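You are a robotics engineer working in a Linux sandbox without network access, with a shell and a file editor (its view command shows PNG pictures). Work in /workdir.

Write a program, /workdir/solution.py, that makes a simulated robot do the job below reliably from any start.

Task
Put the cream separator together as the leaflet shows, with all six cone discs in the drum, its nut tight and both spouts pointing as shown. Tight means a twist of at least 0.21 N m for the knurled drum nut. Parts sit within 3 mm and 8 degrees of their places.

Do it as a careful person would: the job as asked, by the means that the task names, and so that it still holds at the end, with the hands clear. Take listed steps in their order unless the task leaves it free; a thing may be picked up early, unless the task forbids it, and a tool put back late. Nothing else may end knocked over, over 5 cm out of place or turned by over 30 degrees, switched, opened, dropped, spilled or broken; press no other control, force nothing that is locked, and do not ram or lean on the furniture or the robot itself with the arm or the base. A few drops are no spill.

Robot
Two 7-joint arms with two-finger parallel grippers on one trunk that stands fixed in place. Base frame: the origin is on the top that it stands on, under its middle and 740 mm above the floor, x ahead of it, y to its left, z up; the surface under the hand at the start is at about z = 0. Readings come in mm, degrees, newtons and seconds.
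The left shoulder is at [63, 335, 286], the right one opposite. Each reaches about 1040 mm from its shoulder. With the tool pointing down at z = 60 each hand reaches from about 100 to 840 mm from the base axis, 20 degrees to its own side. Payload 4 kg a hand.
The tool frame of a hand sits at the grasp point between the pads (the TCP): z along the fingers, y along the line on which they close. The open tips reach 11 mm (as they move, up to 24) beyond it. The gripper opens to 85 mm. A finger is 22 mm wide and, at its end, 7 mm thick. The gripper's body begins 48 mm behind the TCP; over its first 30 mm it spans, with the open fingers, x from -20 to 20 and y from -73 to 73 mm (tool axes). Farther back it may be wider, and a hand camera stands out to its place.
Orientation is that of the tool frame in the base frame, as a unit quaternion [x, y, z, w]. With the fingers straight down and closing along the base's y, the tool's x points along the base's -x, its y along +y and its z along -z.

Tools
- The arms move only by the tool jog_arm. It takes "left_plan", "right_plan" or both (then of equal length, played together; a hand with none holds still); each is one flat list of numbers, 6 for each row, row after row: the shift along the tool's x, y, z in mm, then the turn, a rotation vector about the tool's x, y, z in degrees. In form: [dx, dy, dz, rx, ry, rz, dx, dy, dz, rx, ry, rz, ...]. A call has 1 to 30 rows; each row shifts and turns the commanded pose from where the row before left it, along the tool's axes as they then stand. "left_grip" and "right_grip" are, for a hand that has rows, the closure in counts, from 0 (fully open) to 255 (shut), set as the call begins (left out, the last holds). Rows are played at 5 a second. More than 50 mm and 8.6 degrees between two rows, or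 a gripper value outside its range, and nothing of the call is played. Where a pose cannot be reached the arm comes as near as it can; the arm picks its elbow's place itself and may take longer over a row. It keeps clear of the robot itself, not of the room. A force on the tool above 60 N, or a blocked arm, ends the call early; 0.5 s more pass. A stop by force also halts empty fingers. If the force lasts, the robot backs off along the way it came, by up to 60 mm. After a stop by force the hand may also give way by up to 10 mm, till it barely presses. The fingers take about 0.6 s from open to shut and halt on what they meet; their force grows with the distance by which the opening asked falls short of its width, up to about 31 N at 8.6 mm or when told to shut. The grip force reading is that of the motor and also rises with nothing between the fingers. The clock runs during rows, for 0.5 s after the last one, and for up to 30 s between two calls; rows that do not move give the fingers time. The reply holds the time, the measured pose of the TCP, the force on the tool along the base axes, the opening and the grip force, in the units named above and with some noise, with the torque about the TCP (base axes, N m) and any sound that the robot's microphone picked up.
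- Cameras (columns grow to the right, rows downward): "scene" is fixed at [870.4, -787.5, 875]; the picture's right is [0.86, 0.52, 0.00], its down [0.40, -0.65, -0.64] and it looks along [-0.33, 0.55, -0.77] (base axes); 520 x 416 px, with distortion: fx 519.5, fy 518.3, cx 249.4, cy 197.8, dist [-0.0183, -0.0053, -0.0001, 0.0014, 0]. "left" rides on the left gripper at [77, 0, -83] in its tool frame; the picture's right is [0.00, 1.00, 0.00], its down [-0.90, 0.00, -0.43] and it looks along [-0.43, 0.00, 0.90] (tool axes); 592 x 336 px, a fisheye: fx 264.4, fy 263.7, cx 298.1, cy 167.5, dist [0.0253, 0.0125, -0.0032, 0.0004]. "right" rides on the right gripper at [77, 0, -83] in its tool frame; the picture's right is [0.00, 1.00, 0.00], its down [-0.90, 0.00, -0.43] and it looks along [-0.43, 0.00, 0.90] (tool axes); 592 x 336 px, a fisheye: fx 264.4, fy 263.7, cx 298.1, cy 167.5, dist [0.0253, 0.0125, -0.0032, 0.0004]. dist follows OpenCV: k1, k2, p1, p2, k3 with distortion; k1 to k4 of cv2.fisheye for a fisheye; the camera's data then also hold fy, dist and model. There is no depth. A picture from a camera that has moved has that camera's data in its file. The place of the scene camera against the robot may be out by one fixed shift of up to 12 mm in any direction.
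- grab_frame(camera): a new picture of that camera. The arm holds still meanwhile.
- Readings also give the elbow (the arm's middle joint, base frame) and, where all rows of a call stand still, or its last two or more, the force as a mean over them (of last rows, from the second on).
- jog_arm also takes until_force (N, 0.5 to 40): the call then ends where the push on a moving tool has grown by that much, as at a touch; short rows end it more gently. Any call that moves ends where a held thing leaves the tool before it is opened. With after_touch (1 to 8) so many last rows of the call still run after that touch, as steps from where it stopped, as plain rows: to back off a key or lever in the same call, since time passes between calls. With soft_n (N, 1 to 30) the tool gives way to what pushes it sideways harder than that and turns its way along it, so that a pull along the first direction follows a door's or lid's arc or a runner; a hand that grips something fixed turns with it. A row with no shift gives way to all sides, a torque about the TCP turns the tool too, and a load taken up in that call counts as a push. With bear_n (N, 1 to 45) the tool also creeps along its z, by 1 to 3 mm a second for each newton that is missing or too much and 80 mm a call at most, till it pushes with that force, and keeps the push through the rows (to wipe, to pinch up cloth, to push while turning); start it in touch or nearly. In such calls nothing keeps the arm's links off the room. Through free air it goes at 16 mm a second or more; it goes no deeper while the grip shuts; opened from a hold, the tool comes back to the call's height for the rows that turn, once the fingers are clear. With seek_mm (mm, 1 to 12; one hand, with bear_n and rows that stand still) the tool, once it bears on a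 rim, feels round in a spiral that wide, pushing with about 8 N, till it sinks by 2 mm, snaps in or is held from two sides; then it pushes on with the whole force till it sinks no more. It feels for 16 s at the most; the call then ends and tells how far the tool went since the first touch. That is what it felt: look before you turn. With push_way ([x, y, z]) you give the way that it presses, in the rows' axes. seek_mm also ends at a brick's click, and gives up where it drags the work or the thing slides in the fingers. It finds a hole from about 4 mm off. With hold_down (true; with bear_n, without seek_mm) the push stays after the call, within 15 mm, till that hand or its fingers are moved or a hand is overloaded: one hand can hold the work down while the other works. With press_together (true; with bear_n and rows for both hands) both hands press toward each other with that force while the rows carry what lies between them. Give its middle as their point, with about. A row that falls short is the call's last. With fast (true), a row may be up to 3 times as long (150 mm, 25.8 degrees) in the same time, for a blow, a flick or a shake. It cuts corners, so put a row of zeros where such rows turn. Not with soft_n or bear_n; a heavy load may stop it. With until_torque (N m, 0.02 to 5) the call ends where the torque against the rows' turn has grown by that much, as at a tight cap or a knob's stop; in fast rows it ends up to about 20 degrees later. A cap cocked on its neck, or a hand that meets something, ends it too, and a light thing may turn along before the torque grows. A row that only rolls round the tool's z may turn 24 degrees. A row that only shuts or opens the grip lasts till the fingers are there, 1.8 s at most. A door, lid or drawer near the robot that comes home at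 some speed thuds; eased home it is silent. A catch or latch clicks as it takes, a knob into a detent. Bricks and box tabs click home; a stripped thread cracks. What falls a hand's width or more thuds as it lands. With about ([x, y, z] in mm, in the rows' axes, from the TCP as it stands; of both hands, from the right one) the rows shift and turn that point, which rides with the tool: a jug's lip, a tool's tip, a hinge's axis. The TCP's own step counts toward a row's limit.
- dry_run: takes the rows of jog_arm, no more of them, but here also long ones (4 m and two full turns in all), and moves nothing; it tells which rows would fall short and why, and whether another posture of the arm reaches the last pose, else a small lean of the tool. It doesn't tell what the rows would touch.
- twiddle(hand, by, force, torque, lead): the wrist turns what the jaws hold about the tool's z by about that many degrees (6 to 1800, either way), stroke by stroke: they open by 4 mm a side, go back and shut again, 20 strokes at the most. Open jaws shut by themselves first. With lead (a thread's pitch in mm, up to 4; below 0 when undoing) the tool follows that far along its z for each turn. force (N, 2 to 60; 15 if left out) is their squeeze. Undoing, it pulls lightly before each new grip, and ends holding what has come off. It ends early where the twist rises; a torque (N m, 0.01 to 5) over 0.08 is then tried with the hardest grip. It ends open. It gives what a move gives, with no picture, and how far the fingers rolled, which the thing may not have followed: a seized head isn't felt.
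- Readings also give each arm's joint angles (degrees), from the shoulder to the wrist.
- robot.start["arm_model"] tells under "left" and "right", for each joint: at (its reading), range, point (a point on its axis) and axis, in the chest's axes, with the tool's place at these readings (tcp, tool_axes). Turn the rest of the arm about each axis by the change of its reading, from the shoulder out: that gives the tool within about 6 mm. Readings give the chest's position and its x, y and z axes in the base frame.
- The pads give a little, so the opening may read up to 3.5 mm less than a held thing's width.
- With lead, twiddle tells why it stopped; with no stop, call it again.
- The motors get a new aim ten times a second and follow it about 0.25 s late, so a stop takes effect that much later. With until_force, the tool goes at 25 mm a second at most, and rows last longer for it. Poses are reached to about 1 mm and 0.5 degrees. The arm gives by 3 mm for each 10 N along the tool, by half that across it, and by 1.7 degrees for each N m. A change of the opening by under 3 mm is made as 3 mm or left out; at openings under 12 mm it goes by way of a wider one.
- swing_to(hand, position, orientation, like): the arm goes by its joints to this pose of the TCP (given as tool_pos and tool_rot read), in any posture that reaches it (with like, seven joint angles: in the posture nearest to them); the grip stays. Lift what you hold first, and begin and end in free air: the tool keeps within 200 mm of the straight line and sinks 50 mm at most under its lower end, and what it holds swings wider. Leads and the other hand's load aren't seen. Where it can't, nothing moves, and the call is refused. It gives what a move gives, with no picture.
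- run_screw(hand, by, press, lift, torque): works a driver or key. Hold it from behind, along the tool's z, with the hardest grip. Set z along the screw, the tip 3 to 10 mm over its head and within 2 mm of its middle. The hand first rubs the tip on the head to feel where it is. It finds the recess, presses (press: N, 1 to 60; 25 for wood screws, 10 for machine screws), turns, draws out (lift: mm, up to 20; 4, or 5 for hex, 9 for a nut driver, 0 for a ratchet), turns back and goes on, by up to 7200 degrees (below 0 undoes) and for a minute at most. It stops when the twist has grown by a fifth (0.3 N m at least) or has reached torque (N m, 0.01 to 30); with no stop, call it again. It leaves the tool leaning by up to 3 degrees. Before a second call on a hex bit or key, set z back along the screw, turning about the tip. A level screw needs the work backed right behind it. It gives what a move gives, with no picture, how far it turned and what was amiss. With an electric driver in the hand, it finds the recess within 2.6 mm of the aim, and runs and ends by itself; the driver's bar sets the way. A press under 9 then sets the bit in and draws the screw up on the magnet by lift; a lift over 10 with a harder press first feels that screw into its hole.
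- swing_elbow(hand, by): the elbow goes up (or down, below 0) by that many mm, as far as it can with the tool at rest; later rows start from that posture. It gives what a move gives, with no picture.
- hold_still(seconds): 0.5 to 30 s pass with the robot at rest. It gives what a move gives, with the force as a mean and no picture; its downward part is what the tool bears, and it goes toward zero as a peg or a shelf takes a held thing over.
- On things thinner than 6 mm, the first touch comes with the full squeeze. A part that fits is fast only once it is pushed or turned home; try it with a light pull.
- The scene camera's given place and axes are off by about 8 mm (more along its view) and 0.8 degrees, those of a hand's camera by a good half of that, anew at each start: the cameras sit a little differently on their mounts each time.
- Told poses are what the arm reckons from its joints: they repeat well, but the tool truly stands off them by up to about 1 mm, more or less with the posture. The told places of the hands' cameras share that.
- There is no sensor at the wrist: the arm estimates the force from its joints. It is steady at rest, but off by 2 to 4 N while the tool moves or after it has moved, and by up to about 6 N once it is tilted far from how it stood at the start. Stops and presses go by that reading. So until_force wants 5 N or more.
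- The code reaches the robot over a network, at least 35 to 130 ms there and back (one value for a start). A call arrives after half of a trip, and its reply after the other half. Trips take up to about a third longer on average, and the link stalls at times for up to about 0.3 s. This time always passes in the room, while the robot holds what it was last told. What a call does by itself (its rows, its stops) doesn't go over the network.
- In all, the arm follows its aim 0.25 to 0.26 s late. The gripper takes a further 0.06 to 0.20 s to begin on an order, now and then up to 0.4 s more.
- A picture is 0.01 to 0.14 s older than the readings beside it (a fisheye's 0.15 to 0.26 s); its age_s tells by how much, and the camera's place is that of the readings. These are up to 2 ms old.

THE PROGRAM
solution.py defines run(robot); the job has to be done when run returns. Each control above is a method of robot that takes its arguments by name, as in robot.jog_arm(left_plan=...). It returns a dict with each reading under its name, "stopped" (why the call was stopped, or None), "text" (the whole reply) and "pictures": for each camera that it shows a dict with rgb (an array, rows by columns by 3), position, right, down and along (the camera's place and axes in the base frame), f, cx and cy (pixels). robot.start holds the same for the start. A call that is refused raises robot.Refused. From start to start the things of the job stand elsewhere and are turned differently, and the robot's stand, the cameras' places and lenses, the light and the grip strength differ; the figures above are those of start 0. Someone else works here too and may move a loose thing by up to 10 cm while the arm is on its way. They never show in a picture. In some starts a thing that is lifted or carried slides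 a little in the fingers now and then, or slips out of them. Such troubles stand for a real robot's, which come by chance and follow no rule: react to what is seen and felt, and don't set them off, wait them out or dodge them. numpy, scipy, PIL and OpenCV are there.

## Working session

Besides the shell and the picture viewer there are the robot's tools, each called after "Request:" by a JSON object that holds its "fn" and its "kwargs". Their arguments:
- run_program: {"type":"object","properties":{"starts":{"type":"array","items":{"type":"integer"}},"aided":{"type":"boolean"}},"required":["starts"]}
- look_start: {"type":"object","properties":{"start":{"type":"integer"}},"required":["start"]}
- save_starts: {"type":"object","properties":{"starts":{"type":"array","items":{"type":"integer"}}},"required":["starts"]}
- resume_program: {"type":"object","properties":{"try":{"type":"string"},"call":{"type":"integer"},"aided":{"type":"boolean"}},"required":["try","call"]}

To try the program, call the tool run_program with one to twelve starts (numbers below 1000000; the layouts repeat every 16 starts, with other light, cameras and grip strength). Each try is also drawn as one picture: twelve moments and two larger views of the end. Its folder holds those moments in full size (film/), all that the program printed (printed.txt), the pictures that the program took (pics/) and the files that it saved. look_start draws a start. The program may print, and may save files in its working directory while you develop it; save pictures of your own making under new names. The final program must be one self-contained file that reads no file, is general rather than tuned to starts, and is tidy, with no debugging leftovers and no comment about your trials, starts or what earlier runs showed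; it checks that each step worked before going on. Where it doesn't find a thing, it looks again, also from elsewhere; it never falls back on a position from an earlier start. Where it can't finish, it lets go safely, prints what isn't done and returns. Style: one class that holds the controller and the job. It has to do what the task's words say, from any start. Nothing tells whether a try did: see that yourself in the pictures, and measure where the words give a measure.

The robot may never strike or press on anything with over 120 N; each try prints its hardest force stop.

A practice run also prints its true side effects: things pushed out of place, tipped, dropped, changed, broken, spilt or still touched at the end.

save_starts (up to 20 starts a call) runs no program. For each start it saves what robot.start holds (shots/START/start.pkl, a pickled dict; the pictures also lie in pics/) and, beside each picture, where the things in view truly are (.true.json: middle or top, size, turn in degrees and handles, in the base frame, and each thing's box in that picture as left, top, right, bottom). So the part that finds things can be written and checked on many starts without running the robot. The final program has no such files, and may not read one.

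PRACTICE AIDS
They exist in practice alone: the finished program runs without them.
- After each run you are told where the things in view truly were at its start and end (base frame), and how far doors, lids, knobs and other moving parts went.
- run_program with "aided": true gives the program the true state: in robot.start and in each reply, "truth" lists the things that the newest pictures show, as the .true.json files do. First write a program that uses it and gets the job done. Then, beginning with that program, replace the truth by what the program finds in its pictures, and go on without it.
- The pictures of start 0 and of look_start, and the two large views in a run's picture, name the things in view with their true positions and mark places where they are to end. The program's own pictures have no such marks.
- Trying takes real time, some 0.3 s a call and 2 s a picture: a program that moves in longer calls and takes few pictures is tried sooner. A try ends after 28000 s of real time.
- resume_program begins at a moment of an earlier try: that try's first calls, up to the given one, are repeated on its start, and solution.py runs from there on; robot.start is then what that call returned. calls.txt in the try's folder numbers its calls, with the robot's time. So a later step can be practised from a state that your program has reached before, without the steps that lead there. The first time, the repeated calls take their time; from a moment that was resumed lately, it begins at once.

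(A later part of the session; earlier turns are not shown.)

```bash
cd /workdir; wc -l dev/p*.py; ls dev dev/old; ls runs | tail -20
```

```text
   234 dev/p1_geom.py
    78 dev/p2_shapes.py
   178 dev/p3_vision.py
   266 dev/p3b_search.py
   101 dev/p3c_fallen.py
   127 dev/p4_arm.py
  1113 dev/p5_job.py
     8 dev/pc.py
    35 dev/prof.py
    15 dev/pt.py
    33 dev/pv.py
  2188 total
dev:
base.py
build.sh
cam.py
drops.py
e1.py
e10.py
e11.py
e12.py
e13.py
e14.py
e15.py
e16.py
e17.py
e18.py
e19.py
e2.py
e20.py
e21.py
e22.py
e3.py
e4.py
e5.py
e6.py
e7.py
e8.py
e9.py
ed.py
fitgeo.py
g_crank.py
g_drum.py
g_left.py
g_plinth.py
g_rest.py
g_stand.py
lab.py
lg.sh
lh.sh
mock.py
mock2.py
mont.py
mount4_l.npy
mount4_r.npy
mounts.pkl
offcal.py
old
ov.py
p1_geom.py
p2_shapes.py
p3_vision.py
p3b_search.py
p3c_fallen.py
p4_arm.py
p5_job.py
pc.py
prof.py
pt.py
pv.py
r_all.py
r_res.py
res.sh
sv.py
t1.py
t10.py
t11.py
t12.py
t13.py
t14.py
t15.py
t16.py
t17.py
t2.py
t20.py
t21.py
t22.py
t23.py
t24.py
t25.py
t26.py
t27.py
t28.py
t29.py
t3.py
t30.py
t31.py
t4.py
t5.py
t6.py
t7.py
t8.py
t9.py
tb.py
world0.pkl
world1.pkl
world11.pkl
world12.pkl
world15.pkl
world2.pkl
world3.pkl
world4.pkl
world5.pkl
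world6.pkl
world7.pkl
world9.pkl
wv.py
x_base.py
x_debug.py

dev/old:
c10
c6
c7
c8
c9
p1_geom.py
p2_shapes.py
p3_vision.py
p3b_search.py
p4_arm.py
p5_job.py
x_debug.py
042_start80
043_start84
043_start85
043_start86
043_start87
043_start88
043_start89
043_start90
043_start91
043_start92
043_start93
043_start94
043_start95
044_start4
045_start100
045_start101
045_start96
045_start97
045_start98
045_start99
```

```bash
cd /workdir/dev; cat p1_geom.py p2_shapes.py
```

```text
"""Assembles the cream separator from its loose parts, in the leaflet's order.

Every part is described as a few solids. The hand cameras find a part by matching the outline
of those solids to the edges in their pictures: on the table, in the hand and in its place.
Lengths are in mm, angles in degrees, poses are 4 x 4 matrices in the base frame.
"""
import contextlib
import functools
import itertools
from types import SimpleNamespace

import cv2
import numpy as np
from scipy.spatial.transform import Rotation

X, Y, Z = np.eye(3)


# ---------------------------------------------------------------------------------- geometry

def dot(a, b):
    return np.einsum('...i,...i->...', a, b)


def norm(v):
    return np.sqrt(dot(v, v))


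def unit(v):
    return v / (norm(v)[..., None] + 1e-12)


def wrap(angle):
    return (angle + 180) % 360 - 180


def heading(angle):
    return np.array([np.cos(np.radians(angle)), np.sin(np.radians(angle)), 0.0])


def bearing(v):
    return np.degrees(np.arctan2(v[1], v[0]))


def angle_between(a, b):
    return np.degrees(np.arctan2(norm(np.cross(a, b)), np.dot(a, b)))


def shift(*offset):
    pose = np.eye(4)
    pose[:3, 3] = np.ravel(offset)
    return pose


def turn(vector, about=(0, 0, 0)):
    """The turn by a rotation vector about a point."""
    pose = np.eye(4)
    pose[:3, :3] = Rotation.from_rotvec(np.array(vector, float), degrees=True).as_matrix()
    pose[:3, 3] = about - pose[:3, :3] @ about
    return pose


def rotation_vector(pose):
    return Rotation.from_matrix(pose[:3, :3]).as_rotvec(degrees=True)


def swing(a, b):
    """The rotation vector of the shortest turn that takes direction a to direction b."""
    normal = np.cross(a, b)
    if norm(normal) < 1e-9:
        normal = np.cross(a, X if abs(a[0]) < 0.9 else Y)
    return unit(normal) * angle_between(a, b)


def inverse(pose):
    return np.linalg.inv(pose)


def apply(pose, points):
    return np.asarray(points, float) @ pose[:3, :3].T + pose[:3, 3]


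def tilt_of(pose):
    return angle_between(pose[:3, 2], Z)


def grid(*ranges):
    """All offsets within these (extent, step) ranges along x, y and z."""
    axes = [np.arange(-(extent // step), extent // step + 1) * step for extent, step in ranges]
    return np.stack(np.meshgrid(*axes), -1).reshape(-1, 3).astype(float)


def pointing_down(yaw):
    """The tool's attitude with the fingers down and the camera on the side of that bearing."""
    return turn(Z * yaw) @ turn(X * 180)


# ---------------------------------------------------------------------------------- solids

def solid(paint, profile, core=(0, 0), at=(0, 0, 0), axis=Z):
    """A closed profile of (radius, height) points, swept round an axis or round a rectangle."""
    profile, core = np.array(profile, float), np.array(core, float)
    pose = shift(at) @ turn(swing(Z, unit(np.array(axis, float))))
    radius = profile[:, 0].max()
    per_quarter = int(np.clip(radius / 2, 2 if core.any() else 4, 16))
    spine, outward = [], []
    for quarter in range(4):
        corner, after = (core * np.sign(heading(90 * q + 45)[:2]) for q in (quarter, quarter + 1))
        straight = int(np.ceil(norm(after - corner) / 4))
        for k in range(per_quarter):
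            spine.append(corner)
            outward.append(heading(90 * (quarter + k / per_quarter)))
        for k in range(straight + bool(straight)):
            spine.append(corner + (after - corner) * k / straight)
            outward.append(heading(90 * (quarter + 1)))
    spine, outward = np.pad(spine, ((0, 0), (0, 1))), np.array(outward)

    def sweep(radius_height):
        r, z = np.array(radius_height).T[:, :, None, None]
        return r * outward + z * Z

    sides = np.roll(profile, -1, axis=0) - profile
    normals = unit(sides)[:, ::-1] * (1, -1)
    before = np.roll(normals, 1, axis=0)
    sharp = ((normals * before).sum(1) < 0.9) & (profile[:, 0] > 0)
    skin = [(start + side * (k + 0.5) / n, normal)
            for start, side, normal in zip(profile, sides, normals)
            for n in [int(np.ceil(norm(side) / 3.5))] for k in range(n)
            if start[0] + abs(side[0]) > 0]
    skin_points, skin_normals = np.array(skin).transpose(1, 0, 2)

    lid = grid((core[0], 3), (core[1], 3), (0, 1)) + Z * profile[:, 1].max()
    cloud = (spine + sweep(skin_points)).reshape(-1, 3)
    low = profile[:, 1].min() - 1
    section = np.zeros((int(4 * (np.ptp(profile[:, 1]) + 2)) + 1, int(4 * radius) + 6), np.uint8)
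    cv2.fillPoly(section, [np.round((profile - (0, low)) * 4).astype(np.int32)], 1)
    section = cv2.erode(section, np.ones((5, 5), np.uint8), borderType=cv2.BORDER_REPLICATE)
    return SimpleNamespace(
        paint=paint, pose=pose, profile=profile, core=core, low=low, section=section.astype(bool),
        middle=apply(pose, Z * (low + 1 + np.ptp(profile[:, 1]) / 2)),
        size=np.hypot(radius + np.hypot(*core), np.ptp(profile[:, 1]) / 2),
        creases=spine + sweep(profile[sharp]), along=np.cross(Z, outward),
        faces=np.array([sweep(before[sharp]), sweep(normals[sharp])]),
        evenly=np.arange(len(spine)) % np.clip(radius // profile[sharp, :1], 1, 4) == 0,
        skin=spine + sweep(skin_points), normals=sweep(skin_normals),
        uphill=sweep(skin_normals[:, ::-1] * (-1, 1)),
        cloud=np.vstack([cloud, (spine + sweep(profile)).reshape(-1, 3), lid[:len(lid) * core.any()]]))


def rod(paint, radius, low, high, **where):
    return solid(paint, [(0, low), (radius, low), (radius, high), (0, high)], **where)


def block(paint, half_x, half_y, low, high, rounding=0.8, **where):
    return rod(paint, rounding, low, high, core=(half_x - rounding, half_y - rounding), **where)


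def inside(piece, points):
    """Which points, in the solid's own frame, lie within it."""
    across = np.maximum(np.abs(points[..., :2]) - piece.core, 0)
    rows = np.clip((points[..., 2] - piece.low) * 4 + 0.5, 0, len(piece.section) - 1)
    columns = np.minimum(np.hypot(across[..., 0], across[..., 1]) * 4 + 0.5,
                         piece.section.shape[1] - 1)
    return piece.section[rows.astype(int), columns.astype(int)]


def hidden(points, eye, bodies):
    """Which points lie behind one of the bodies, each a shape and its pose, seen from the eye."""
    covered = np.zeros(len(points), bool)
    rays = unit(eye - points)
    for shape, pose in bodies:
        for piece in shape:
            offset = apply(pose, piece.middle) - points
            abreast = dot(offset, rays)
            half_chord = np.sqrt(np.maximum(piece.size ** 2 - dot(offset, offset) + abreast ** 2, 0))
            near = np.flatnonzero((half_chord > 0) & (abreast + half_chord > 1) & ~covered)
            if len(near):
                steps = np.linspace(np.maximum(abreast - half_chord, 1)[near],
                                    (abreast + half_chord)[near], int(piece.size) + 8).T
                march = points[near, None] + steps[..., None] * rays[near, None]
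                covered[near] = inside(piece, apply(inverse(pose @ piece.pose), march)).any(1)
    return covered


def outline(shape, pose, eye, others=()):
    """Points and directions of the creases and silhouettes that the eye sees of a shape."""
    points, directions = [], []
    for piece in shape:
        frame = pose @ piece.pose
        local = apply(inverse(frame), eye)
        sight = local - piece.creases
        facing = (dot(sight, piece.faces) > 0).any(0) & piece.evenly
        found = [piece.creases[facing]]
        along = [np.broadcast_to(piece.along, piece.creases.shape)[facing]]
        side = dot(local - piece.skin, piece.normals)
        ring, k = np.nonzero(side * np.roll(side, -1, axis=1) < 0)
        after = (k + 1) % side.shape[1]
        share = (side[ring, k] / (side[ring, k] - side[ring, after]))[:, None]
        found.append(piece.skin[ring, k] * (1 - share) + piece.skin[ring, after] * share)
        along.append(piece.uphill[ring, k])
        points.append(apply(frame, np.vstack(found)))
        directions.append(np.vstack(along) @ frame[:3, :3].T)
    points, directions = np.vstack(points), np.vstack(directions)
    seen = ~hidden(points, eye, [(shape, pose), *others])
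    return points[seen], directions[seen]


def merged(bodies):
    """Several bodies as one shape."""
    return [SimpleNamespace(**{**vars(piece), 'pose': pose @ piece.pose, 'middle': apply(pose, piece.middle)})
            for shape, pose in bodies for piece in shape]


def skin_of(shape):
    return np.vstack([apply(piece.pose, piece.cloud) for piece in shape])


def gap(shape, pose, other):
    """The farthest that a point of a shape lies apart between two poses."""
    points = skin_of(shape)[::20]
    return norm(apply(pose, points) - apply(other, points)).max()


def raised(pose, height):
    return shift(Z * height) @ pose


def surface(piece, pose, count):
    """About so many points on a solid's surface, with their normals."""
    frame = pose @ piece.pose
    points, normals = piece.skin.reshape(-1, 3), piece.normals.reshape(-1, 3)
    chosen = np.random.default_rng(0).permutation(len(points))[:count]
    return apply(frame, points[chosen]), normals[chosen] @ frame[:3, :3].T


# ---------------------------------------------------------------------------------- the parts

def cup(paint, height, floor=()):
    """The wall that both spouts and the float chamber share: a skirt below and a lip on top."""
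    return solid(paint, [(40.3, 0), (43.7, 0), (43.7, height - 6), (39.7, height - 6),
                         (39.7, height - 1), (39.2, height - 0.4), (36.2, height - 0.4),
                         (36.2, height - 10), (40.3, height - 10), *floor])


def pipe(paint, height):
    return rod(paint, 7.9, 0, 59.5, at=(42, 0, height), axis=(1, 0, -0.18))


SHAPES = {
    'stand': [block('red', 59.5, 74.8, 2.5, 10, rounding=24),
              solid('red', [(0, 10), (44.7, 10), (35.5, 22), (33.5, 28), (32.5, 38), (32.5, 93.6),
                            (46, 93.6), (46, 99.6), (39.6, 99.6), (39.6, 104.4), (37.5, 106.5),
                            (0, 106.5)]),
              rod('pale', 9.1, 106.5, 111.7), block('pale', 3.8, 3.8, 111.7, 123.3),
              rod('red', 16, 28, 50, at=(0, 0, 74.4), axis=X),
              block('pale', 4.3, 4.3, 50, 81.8, at=(0, 0, 74.4), axis=X)],
    'crank': [block('red', 10.5, 10.5, 0, 24.7, rounding=1.3),
              block('red', 25.6, 6.8, 17, 24.8, at=(36.2, 0, 0)),
              solid('black', [(0, 24.8), (6.6, 24.8), (10.7, 31.5), (10.7, 63.8), (6.7, 69),
                              (0, 69)], at=(54, 0, 0))],
    'drum bottom': [solid('pale', [(0, 0), (15, 0), (15, 8), (29, 8), (29, 16), (11, 18),
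                                   (11, 31.5), (8, 31.5), (8, 79.7), (6, 83), (0, 83)])],
    'sealing ring': [solid('black', [(24, 0), (29, 0), (29, 4), (24, 4)])],
    'cone disc': [solid('pale', [(22, 0), (24, 0), (24, 1.8), (12.6, 16), (8.6, 16), (8.6, 13.5),
                                  (11, 13.5)])],
    'drum hood': [solid('pale', [(26, 0), (29.1, 0), (29.1, 28.8), (15.6, 45.3), (15.6, 49.2),
                                  (8.6, 49.2), (8.6, 45), (12, 45), (26, 27)])],
    'drum nut': [solid('yellow', [(8.3, 0), (14.1, 0), (14.1, 12), (8.3, 12)])],
    'skim milk spout': [cup('blue', 68), pipe('blue', 43.6)],
    'cream spout': [cup('yellow', 42, [(40.3, 14), (17.9, 27), (17.9, 25), (40.3, 12)]),
                    pipe('yellow', 20)],
    'float chamber': [cup('pale', 42, [(40.3, 11.7), (26.9, 11.7), (26.9, 16.7), (23, 16.7),
                                        (23, 11.7), (0, 11.7), (0, 9), (40.3, 9)])],
    'float': [solid('red', [(0, 0), (19, 0), (22, 2.6), (22, 10.8), (5.7, 12.4), (5.7, 27),
                            (4.5, 28), (0, 28)])],
    'milk tank': [solid('pale', [(40.3, 0), (43.6, 0), (43.6, 8.6), (66.5, 43.5), (70.3, 53),
                                  (74, 85), (70.6, 85), (67.2, 54), (63.5, 44.5), (42.1, 11.7),
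                                  (0, 11.7), (0, 9), (40.3, 9)]),
                  solid('pale', [(5.8, 11.7), (10, 11.7), (10, 29), (5.8, 29)])],
    'tap': [solid('black', [(0, 74.7), (7, 74.7), (10.8, 77.7), (10.8, 90.8), (8.8, 92.8),
                            (0, 92.8)]),
            rod('pale', 4.7, 0, 74.7)],
    'plinth': [rod('wood', 26.2, -12, 0)],
    'holder': [rod('wood', 14.2, 0, 22)],
    'peg': [solid('wood', [(0, -11), (14, -11), (14, 0), (7.5, 0), (7.5, 23), (0, 23)])],
    'rack': [block('wood', 160, 125, 0, 10, rounding=12)],
    'tray': [block('wood', 165, 155, 0, 10, rounding=12)],
    'leaflet': [block('pale', 160, 210, -1, 0, at=(-93, 0, 131), axis=(131, 0, 93))],
}
ON_RACK = [('rack', np.eye(4)),
           *((kind, shift(-40, 0, 22)) for kind in ('plinth', 'sealing ring')),
           *((kind, shift(-120, 85, 10)) for kind in ('holder', 'tap')),
           *((kind, shift(x, y, 21)) for x in (40, 120) for y in (85, 0, -85)
             for kind in ('peg', 'cone disc'))]
SHAPES['full rack'] = merged((SHAPES[kind], pose) for kind, pose in ON_RACK)
BOARDS, POSTS = ('rack', 'tray'), ('plinth', 'holder', 'peg')
FIXTURES = ('stand', 'full rack', 'tray', 'leaflet')


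def tip_reach(opening):
    """How far the fingertips stand beyond the tool's centre point at this opening."""
    return np.sqrt(57.15 ** 2 - (opening / 2 - 5) ** 2) - 32.5


PAD = block('black', 11, 3.35, -36.4, 0, rounding=0.3)
KNUCKLE = block('black', 20, 18, -70, -27)


def fingers(tool, opening, piece=PAD):
    """Both pads, or both knuckles, as bodies."""
    aside = opening / 2 + piece.core[1] + piece.profile[1, 0] + (0.3 if piece is PAD else 2)
    return [([piece], tool @ shift(0, side * aside, tip_reach(opening))) for side in (-1, 1)]
```

```bash
cd /workdir/dev; cat p3_vision.py p4_arm.py
```

```text
# ---------------------------------------------------------------------------------- pictures

def project(view, points):
    local = apply(inverse(view.pose), points)
    k = view.distortion
    if view.fisheye:
        radius = norm(local[..., :2]) + 1e-9
        angle = np.arctan2(radius, local[..., 2])
        scale = angle * np.polyval([*k[::-1], 1], np.minimum(angle, 1.5) ** 2) / radius
    else:
        scale = 1 / np.maximum(local[..., 2], 1)
        squared = np.minimum((local[..., :2] ** 2).sum(-1) * scale ** 2, 1)
        scale = scale * np.polyval([k[4], k[1], k[0], 1], squared)
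    return local[..., :2] * scale[..., None] * view.focal + view.centre


def in_picture(view, pixels, margin=3):
    rows, columns = view.image.shape[:2]
    x, y = pixels[..., 0], pixels[..., 1]
    within = (x >= margin) & (y >= margin) & (x < columns - margin) & (y < rows - margin)
    return within & (norm(pixels - view.centre) < 290 - margin)


def sample(image, pixels):
    """The image's values at an array of pixels with two leading dimensions."""
    return cv2.remap(image, pixels.astype(np.float32), None, cv2.INTER_LINEAR,
                     borderMode=cv2.BORDER_REPLICATE)


def edge_strength(view, pixels, normals):
    """How clear an edge runs across the normals at these pixels: its contrast and 0 to 1."""
    gx, gy = (sample(gradient, pixels) for gradient in view.gradients)
    nx, ny = normals.T.astype(np.float32)[:, :, None, None]
    across = norm(gx * nx + gy * ny)
    excess = np.maximum(across - norm(gx * ny - gy * nx), 0) ** 2
    return across, excess / (excess + 6 ** 2)


def traced(view, shape, pose, others=()):
    """The visible outline: its points, their pixels, and the outline's normals in the picture."""
    points, directions = outline(shape, pose, view.pose[:3, 3], [*others, *view.hand_bodies])
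    pixels = project(view, points)
    tangents = project(view, points + directions * 0.5) - pixels
    keep = in_picture(view, pixels)
    return points[keep], pixels[keep], unit(tangents[keep])[:, ::-1] * (1, -1)


def edges_near(view, shape, pose, reach, others=()):
    """For each outline point, the edges within reach pixels to either side of it."""
    points, pixels, normals = traced(view, shape, pose, others)
    if not len(points):
        return None
    steps = np.arange(-reach - 0.5, reach + 0.6, 0.5)
    contrast, strength = edge_strength(view, pixels[:, None] + steps[:, None] * normals[:, None],
                                       normals)
    left, middle, right = contrast[:, :-2], contrast[:, 1:-1], contrast[:, 2:]
    peak = (middle > left) & (middle >= right)
    offsets = steps[1:-1] + peak * 0.25 * (right - left) / np.maximum(2 * middle - left - right, 1e-6)
    moved = project(view, points[:, None] + 0.1 * np.eye(3)) - pixels[:, None]
    return SimpleNamespace(points=points, offsets=offsets, strength=strength[:, 1:-1] * peak,
                           slope=10 * (moved * normals[:, None]).sum(2))


def motion_rows(edges, frame):
    """How each point's offset follows a small shift along a frame's axes and a turn about them."""
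    turning = np.radians(np.cross(edges.points - frame[:3, 3], edges.slope))
    return np.hstack([edges.slope @ frame[:3, :3], turning @ frame[:3, :3]])


def motion(step):
    return shift(step[:3]) @ turn(step[3:6])


def align(rows, edges, reach, spread, wanted):
    """The step that lays the outline on its edges, drawn toward wanted within spread."""
    offsets = np.vstack([e.offsets for e in edges])
    strength = np.vstack([e.strength for e in edges])
    prior = np.diag(1 / np.square(spread))
    step = np.zeros(rows.shape[1])
    for width in np.geomspace(max(reach / 2, 0.7), 0.7, 8):
        miss = offsets - (rows @ step)[:, None]
        weights = strength * np.exp(-0.5 * (miss / width) ** 2)
        total = weights.sum(1)
        aim = (weights * offsets).sum(1) / (total + 1e-9)
        weighted = rows.T * total / (total + 0.3) / (2 + width) ** 2
        step = np.linalg.solve(weighted @ rows + prior, weighted @ aim + prior @ wanted)
    support = (strength * np.exp(-0.5 * (offsets - (rows @ step)[:, None]) ** 2 / 0.8 ** 2)).max(1)
    return step, support


def refine(views, shape, pose, spread, others=(), reaches=(5, 3, 2), frame=None):
    """The pose that fits the views best, and the share of its outline that lies on edges.

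    spread tells how far it is likely to be off: along the frame's x, y, z and about them.
    """
    frame = shift(apply(pose, shape[0].middle)) if frame is None else frame
    within, moved, score = inverse(frame) @ pose, np.zeros(6), 0.0
    for reach in reaches:
        edges = [e for e in (edges_near(v, shape, pose, reach, others) for v in views) if e]
        if sum(len(e.points) for e in edges) < 15:
            return pose, 0.0
        rows = np.vstack([motion_rows(e, frame @ shift(moved[:3])) for e in edges])
        step, support = align(rows, edges, reach, spread, -moved)
        moved += step
        pose, score = frame @ motion(moved) @ within, support.mean()
    return pose, score


def slide(views, shape, pose, offsets, others=()):
    """How well the outline lies on edges when it is shifted by each of the offsets."""
    total, count = np.zeros(len(offsets)), 0
    for view in views:
        points, _, normals = traced(view, shape, pose, others)
        every = max(1, len(points) // 120)
        points, normals = points[::every], normals[::every]
        if len(points):
            pixels = project(view, points[:, None] + offsets)
            total += (edge_strength(view, pixels, normals)[1] * in_picture(view, pixels)).sum(0)
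            count += len(points)
    return total / max(count, 30)


CAMERA_PITCH = 25.5
MOUNT = shift(77, 0, -83) @ turn(-Y * CAMERA_PITCH) @ turn(Z * 90)


def make_view(picture, camera_pose, tool=None, opening=85):
    image = cv2.GaussianBlur(picture['rgb'].astype(np.float32), (0, 0), 0.7)
    return SimpleNamespace(
        wood=np.median(tones(image[60:190:4, 120:470:4]), axis=(0, 1)),
        image=image, pose=camera_pose, tool=tool, opening=opening,
        gradients=[cv2.Sobel(image, -1, dx, 1 - dx, scale=1 / 8) for dx in (1, 0)],
        focal=np.array([picture['f'], picture['fy']]), centre=np.array([picture['cx'], picture['cy']]),
        distortion=np.array(picture['dist']), fisheye=picture['model'] == 'fisheye',
        hand_bodies=[] if tool is None else fingers(tool, opening) + fingers(tool, opening, KNUCKLE))


def told_pose(picture):
    pose = shift(picture['position'])
    axes = np.array([picture['right'], picture['down'], picture['along']]).T
    pose[:3, :3] = Rotation.from_matrix(axes).as_matrix()
    return pose



def without_hand(view):
    return SimpleNamespace(**{**vars(view), 'hand_bodies': []})


def mount_from_pads(views):
    """The hand camera's mount, roughly: the finger pads are at known places in the tool."""
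    offsets = grid((9, 0.75), (9, 0.75), (20, 2))
    scores = sum(slide([without_hand(view)], *pad, offsets @ view.pose[:3, :3].T)
                 for view in views for pad in fingers(view.tool, view.opening))
    return MOUNT @ shift(-offsets[scores.argmax()])


def calibrate(views, stand, mount):
    """The hand camera's mount and the stand's pose, from views at several wrist angles."""
    spread = (3, 3, 6, 0.35, 0.35, 0.2, 20, 20, 0.3, 0.03, 0.03, 10)
    height = stand[2, 3]
    for reach in (5, 3, 2, 2):
        rows, edges = [], []
        for view in views:
            view.pose = view.tool @ mount
            sights = [(without_hand(view), *pad, 0) for pad in fingers(view.tool, view.opening)]
            for source, shape, pose, loose in [*sights, (view, SHAPES['stand'], stand, 1)]:
                found = edges_near(source, shape, pose, reach)
                if found:
                    edges.append(found)
                    rows.append(np.hstack([-motion_rows(found, view.pose),
                                           loose * motion_rows(found, stand)]))
        off = inverse(mount) @ MOUNT
        wanted = np.r_[off[:3, 3], rotation_vector(off), 0, 0, height - stand[2, 3], 0, 0, 0]
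        step, _ = align(np.vstack(rows), edges, reach, spread, wanted)
        mount, stand = mount @ motion(step[:6]), stand @ motion(step[6:])
    return mount, stand

# ---------------------------------------------------------------------------------- the arms

HANDS = ('right', 'left')
OTHER = {'right': 'left', 'left': 'right'}
SIDE = {'right': -1, 'left': 1}
SHOULDER = {hand: np.array([62, 335 * SIDE[hand], 286.0]) for hand in HANDS}
UPPER_ARM, FOREARM, HAND = 421, 314, 310
FELL_SHORT = ('out of reach', 'would meet', 'was blocked', 'leant on')


def elbow_for(hand, tool):
    """The highest place of the elbow for a tool pose, and the wrist's place."""
    wrist = tool[:3, 3] - HAND * tool[:3, 2]
    span = wrist - SHOULDER[hand]
    length = norm(span)
    along = min((length ** 2 + UPPER_ARM ** 2 - FOREARM ** 2) / (2 * length), UPPER_ARM)
    upward = unit(Z - span * span[2] / length ** 2)
    return (SHOULDER[hand] + along * span / length + np.sqrt(UPPER_ARM ** 2 - along ** 2) * upward,
            wrist)


def slack(hand, tool):
    """How far the arm stays within its limits at a tool pose, roughly in degrees."""
    elbow, wrist = elbow_for(hand, tool)
    length = norm(wrist - SHOULDER[hand])
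    forearm = (wrist - elbow) @ tool[:3, :3]
    bend = angle_between(forearm, Z)
    twisted = abs(bearing(forearm)) if tool[2, 2] < -0.75 else 0
    return min((724 - length) / 2, (length - 260) / 2, 113 - bend, bend - 12, 160 - twisted,
               (max(wrist[0], abs(wrist[1]) - 100) - 170) / 2)


def twist(hand, tool):
    """How far the wrist is twisted. Under a hand that leans steeply, much twist lowers the elbow."""
    elbow, wrist = elbow_for(hand, tool)
    return abs(bearing((wrist - elbow) @ tool[:3, :3]))


def lean_of(tool):
    return angle_between(tool[:3, 2], -Z)


def outward(hand, place):
    """The bearing of a place from the shoulder: the yaw at which the wrist is least twisted."""
    return bearing(place - SHOULDER[hand])


def within_reach(hand, tool, limit):
    """The tool's pose, drawn toward the middle of the arm's range by up to limit if it lies beyond."""
    for _ in range(limit // 3):
        if slack(hand, tool) > 0:
            break
        toward = SHOULDER[hand] + 480 * heading(outward(hand, tool[:3, 3])) - tool[:3, 3]
        tool = shift(3 * unit(toward * (1, 1, 0))) @ tool
    return tool


def straight_way(hand, start, goal, step):
    """Poses from start to goal, one for each row; the wrist turns the way round that it can."""
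    def coordinates(tool):
        lean = swing(-Z, tool[:3, 2])
        middle = outward(hand, elbow_for(hand, tool)[1])
        yaw = bearing((turn(-lean) @ tool)[:3, 0])
        return np.r_[tool[:3, 3], lean, middle + wrap(yaw - middle)]

    first = coordinates(start)
    change = coordinates(goal) - first
    turning = norm(change[3:6]) + abs(change[6])
    count = max(1, int(np.ceil(max(norm(change[:3]) / step, turning / 8.2))))
    return [shift(c[:3]) @ turn(c[3:6]) @ pointing_down(c[6])
            for c in first + np.outer(np.arange(1, count + 1) / count, change)]


def rows_along(poses):
    return [np.r_[change[:3, 3], rotation_vector(change)]
            for change in (inverse(a) @ b for a, b in zip(poses, poses[1:]))]


def rolls(angle):
    """Rows that turn the tool about its own axis."""
    count = int(abs(angle) // 20) + 1
    return [np.r_[0, 0, 0, 0, 0, angle / count]] * count


def arm_points(hand, tool):
    """Points along the underside of the upper arm and the forearm."""
    elbow, wrist = elbow_for(hand, tool)
    return np.vstack([np.linspace(SHOULDER[hand], elbow, 24)[4:], np.linspace(elbow, wrist, 12)]) - 58 * Z


def hand_boxes(opening):
    """Boxes round one half of the hand, its camera and the wrist: two corners and a spacing of points."""
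    tip, half = tip_reach(opening), opening / 2
    return [((-11, half, tip - 12), (11, half + 7, tip), 5),
            ((-14, half, tip - 30), (14, half + 15, tip - 12), 9),
            ((-20, half, -48), (20, half + 28, tip - 30), 13),
            ((-20, 0, -78), (20, 50 + 0.27 * opening, -48), 14),
            ((40, 0, -100), (92, 15, -66), 15),
            ((-40, 0, -100), (40, 40, -78), 16), ((-44, 0, -310), (44, 44, -140), 30)]


@functools.lru_cache(32)
def hand_points(opening):
    """Points all over the hand, in the tool's frame."""
    points = np.vstack([
        np.stack(np.meshgrid(*(np.linspace(a, b, int((b - a) / step) + 2) for a, b in zip(low, high))),
                 -1).reshape(-1, 3) for low, high, step in hand_boxes(opening)])
    return np.vstack([points, points * (1, -1, 1)])


def fouls(opening, points, margin=0):
    """Whether the hand, coming in along its fingers, meets one of these points in the tool's frame."""
    points = np.c_[points[:, 0], np.abs(points[:, 1]), points[:, 2]]
    return any(((points[:, :2] + margin > low[:2]).all(1) & (points - margin < high).all(1)).any()
               for low, high, _ in hand_boxes(opening))


def hands_clash(between, held_width, openings):
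    """Whether a hand that comes in and shuts meets the other one, which then opens and leaves.

    between: the pose of the hand that comes, in the other one's frame.
    """
    holding = apply(inverse(between), hand_points(held_width))
    come = apply(between, hand_points(min(openings)))
    return (any(fouls(opening, holding, 3) for opening in openings)
            or any(fouls(held_width + play, come, 3) for play in (0, 12)))
```

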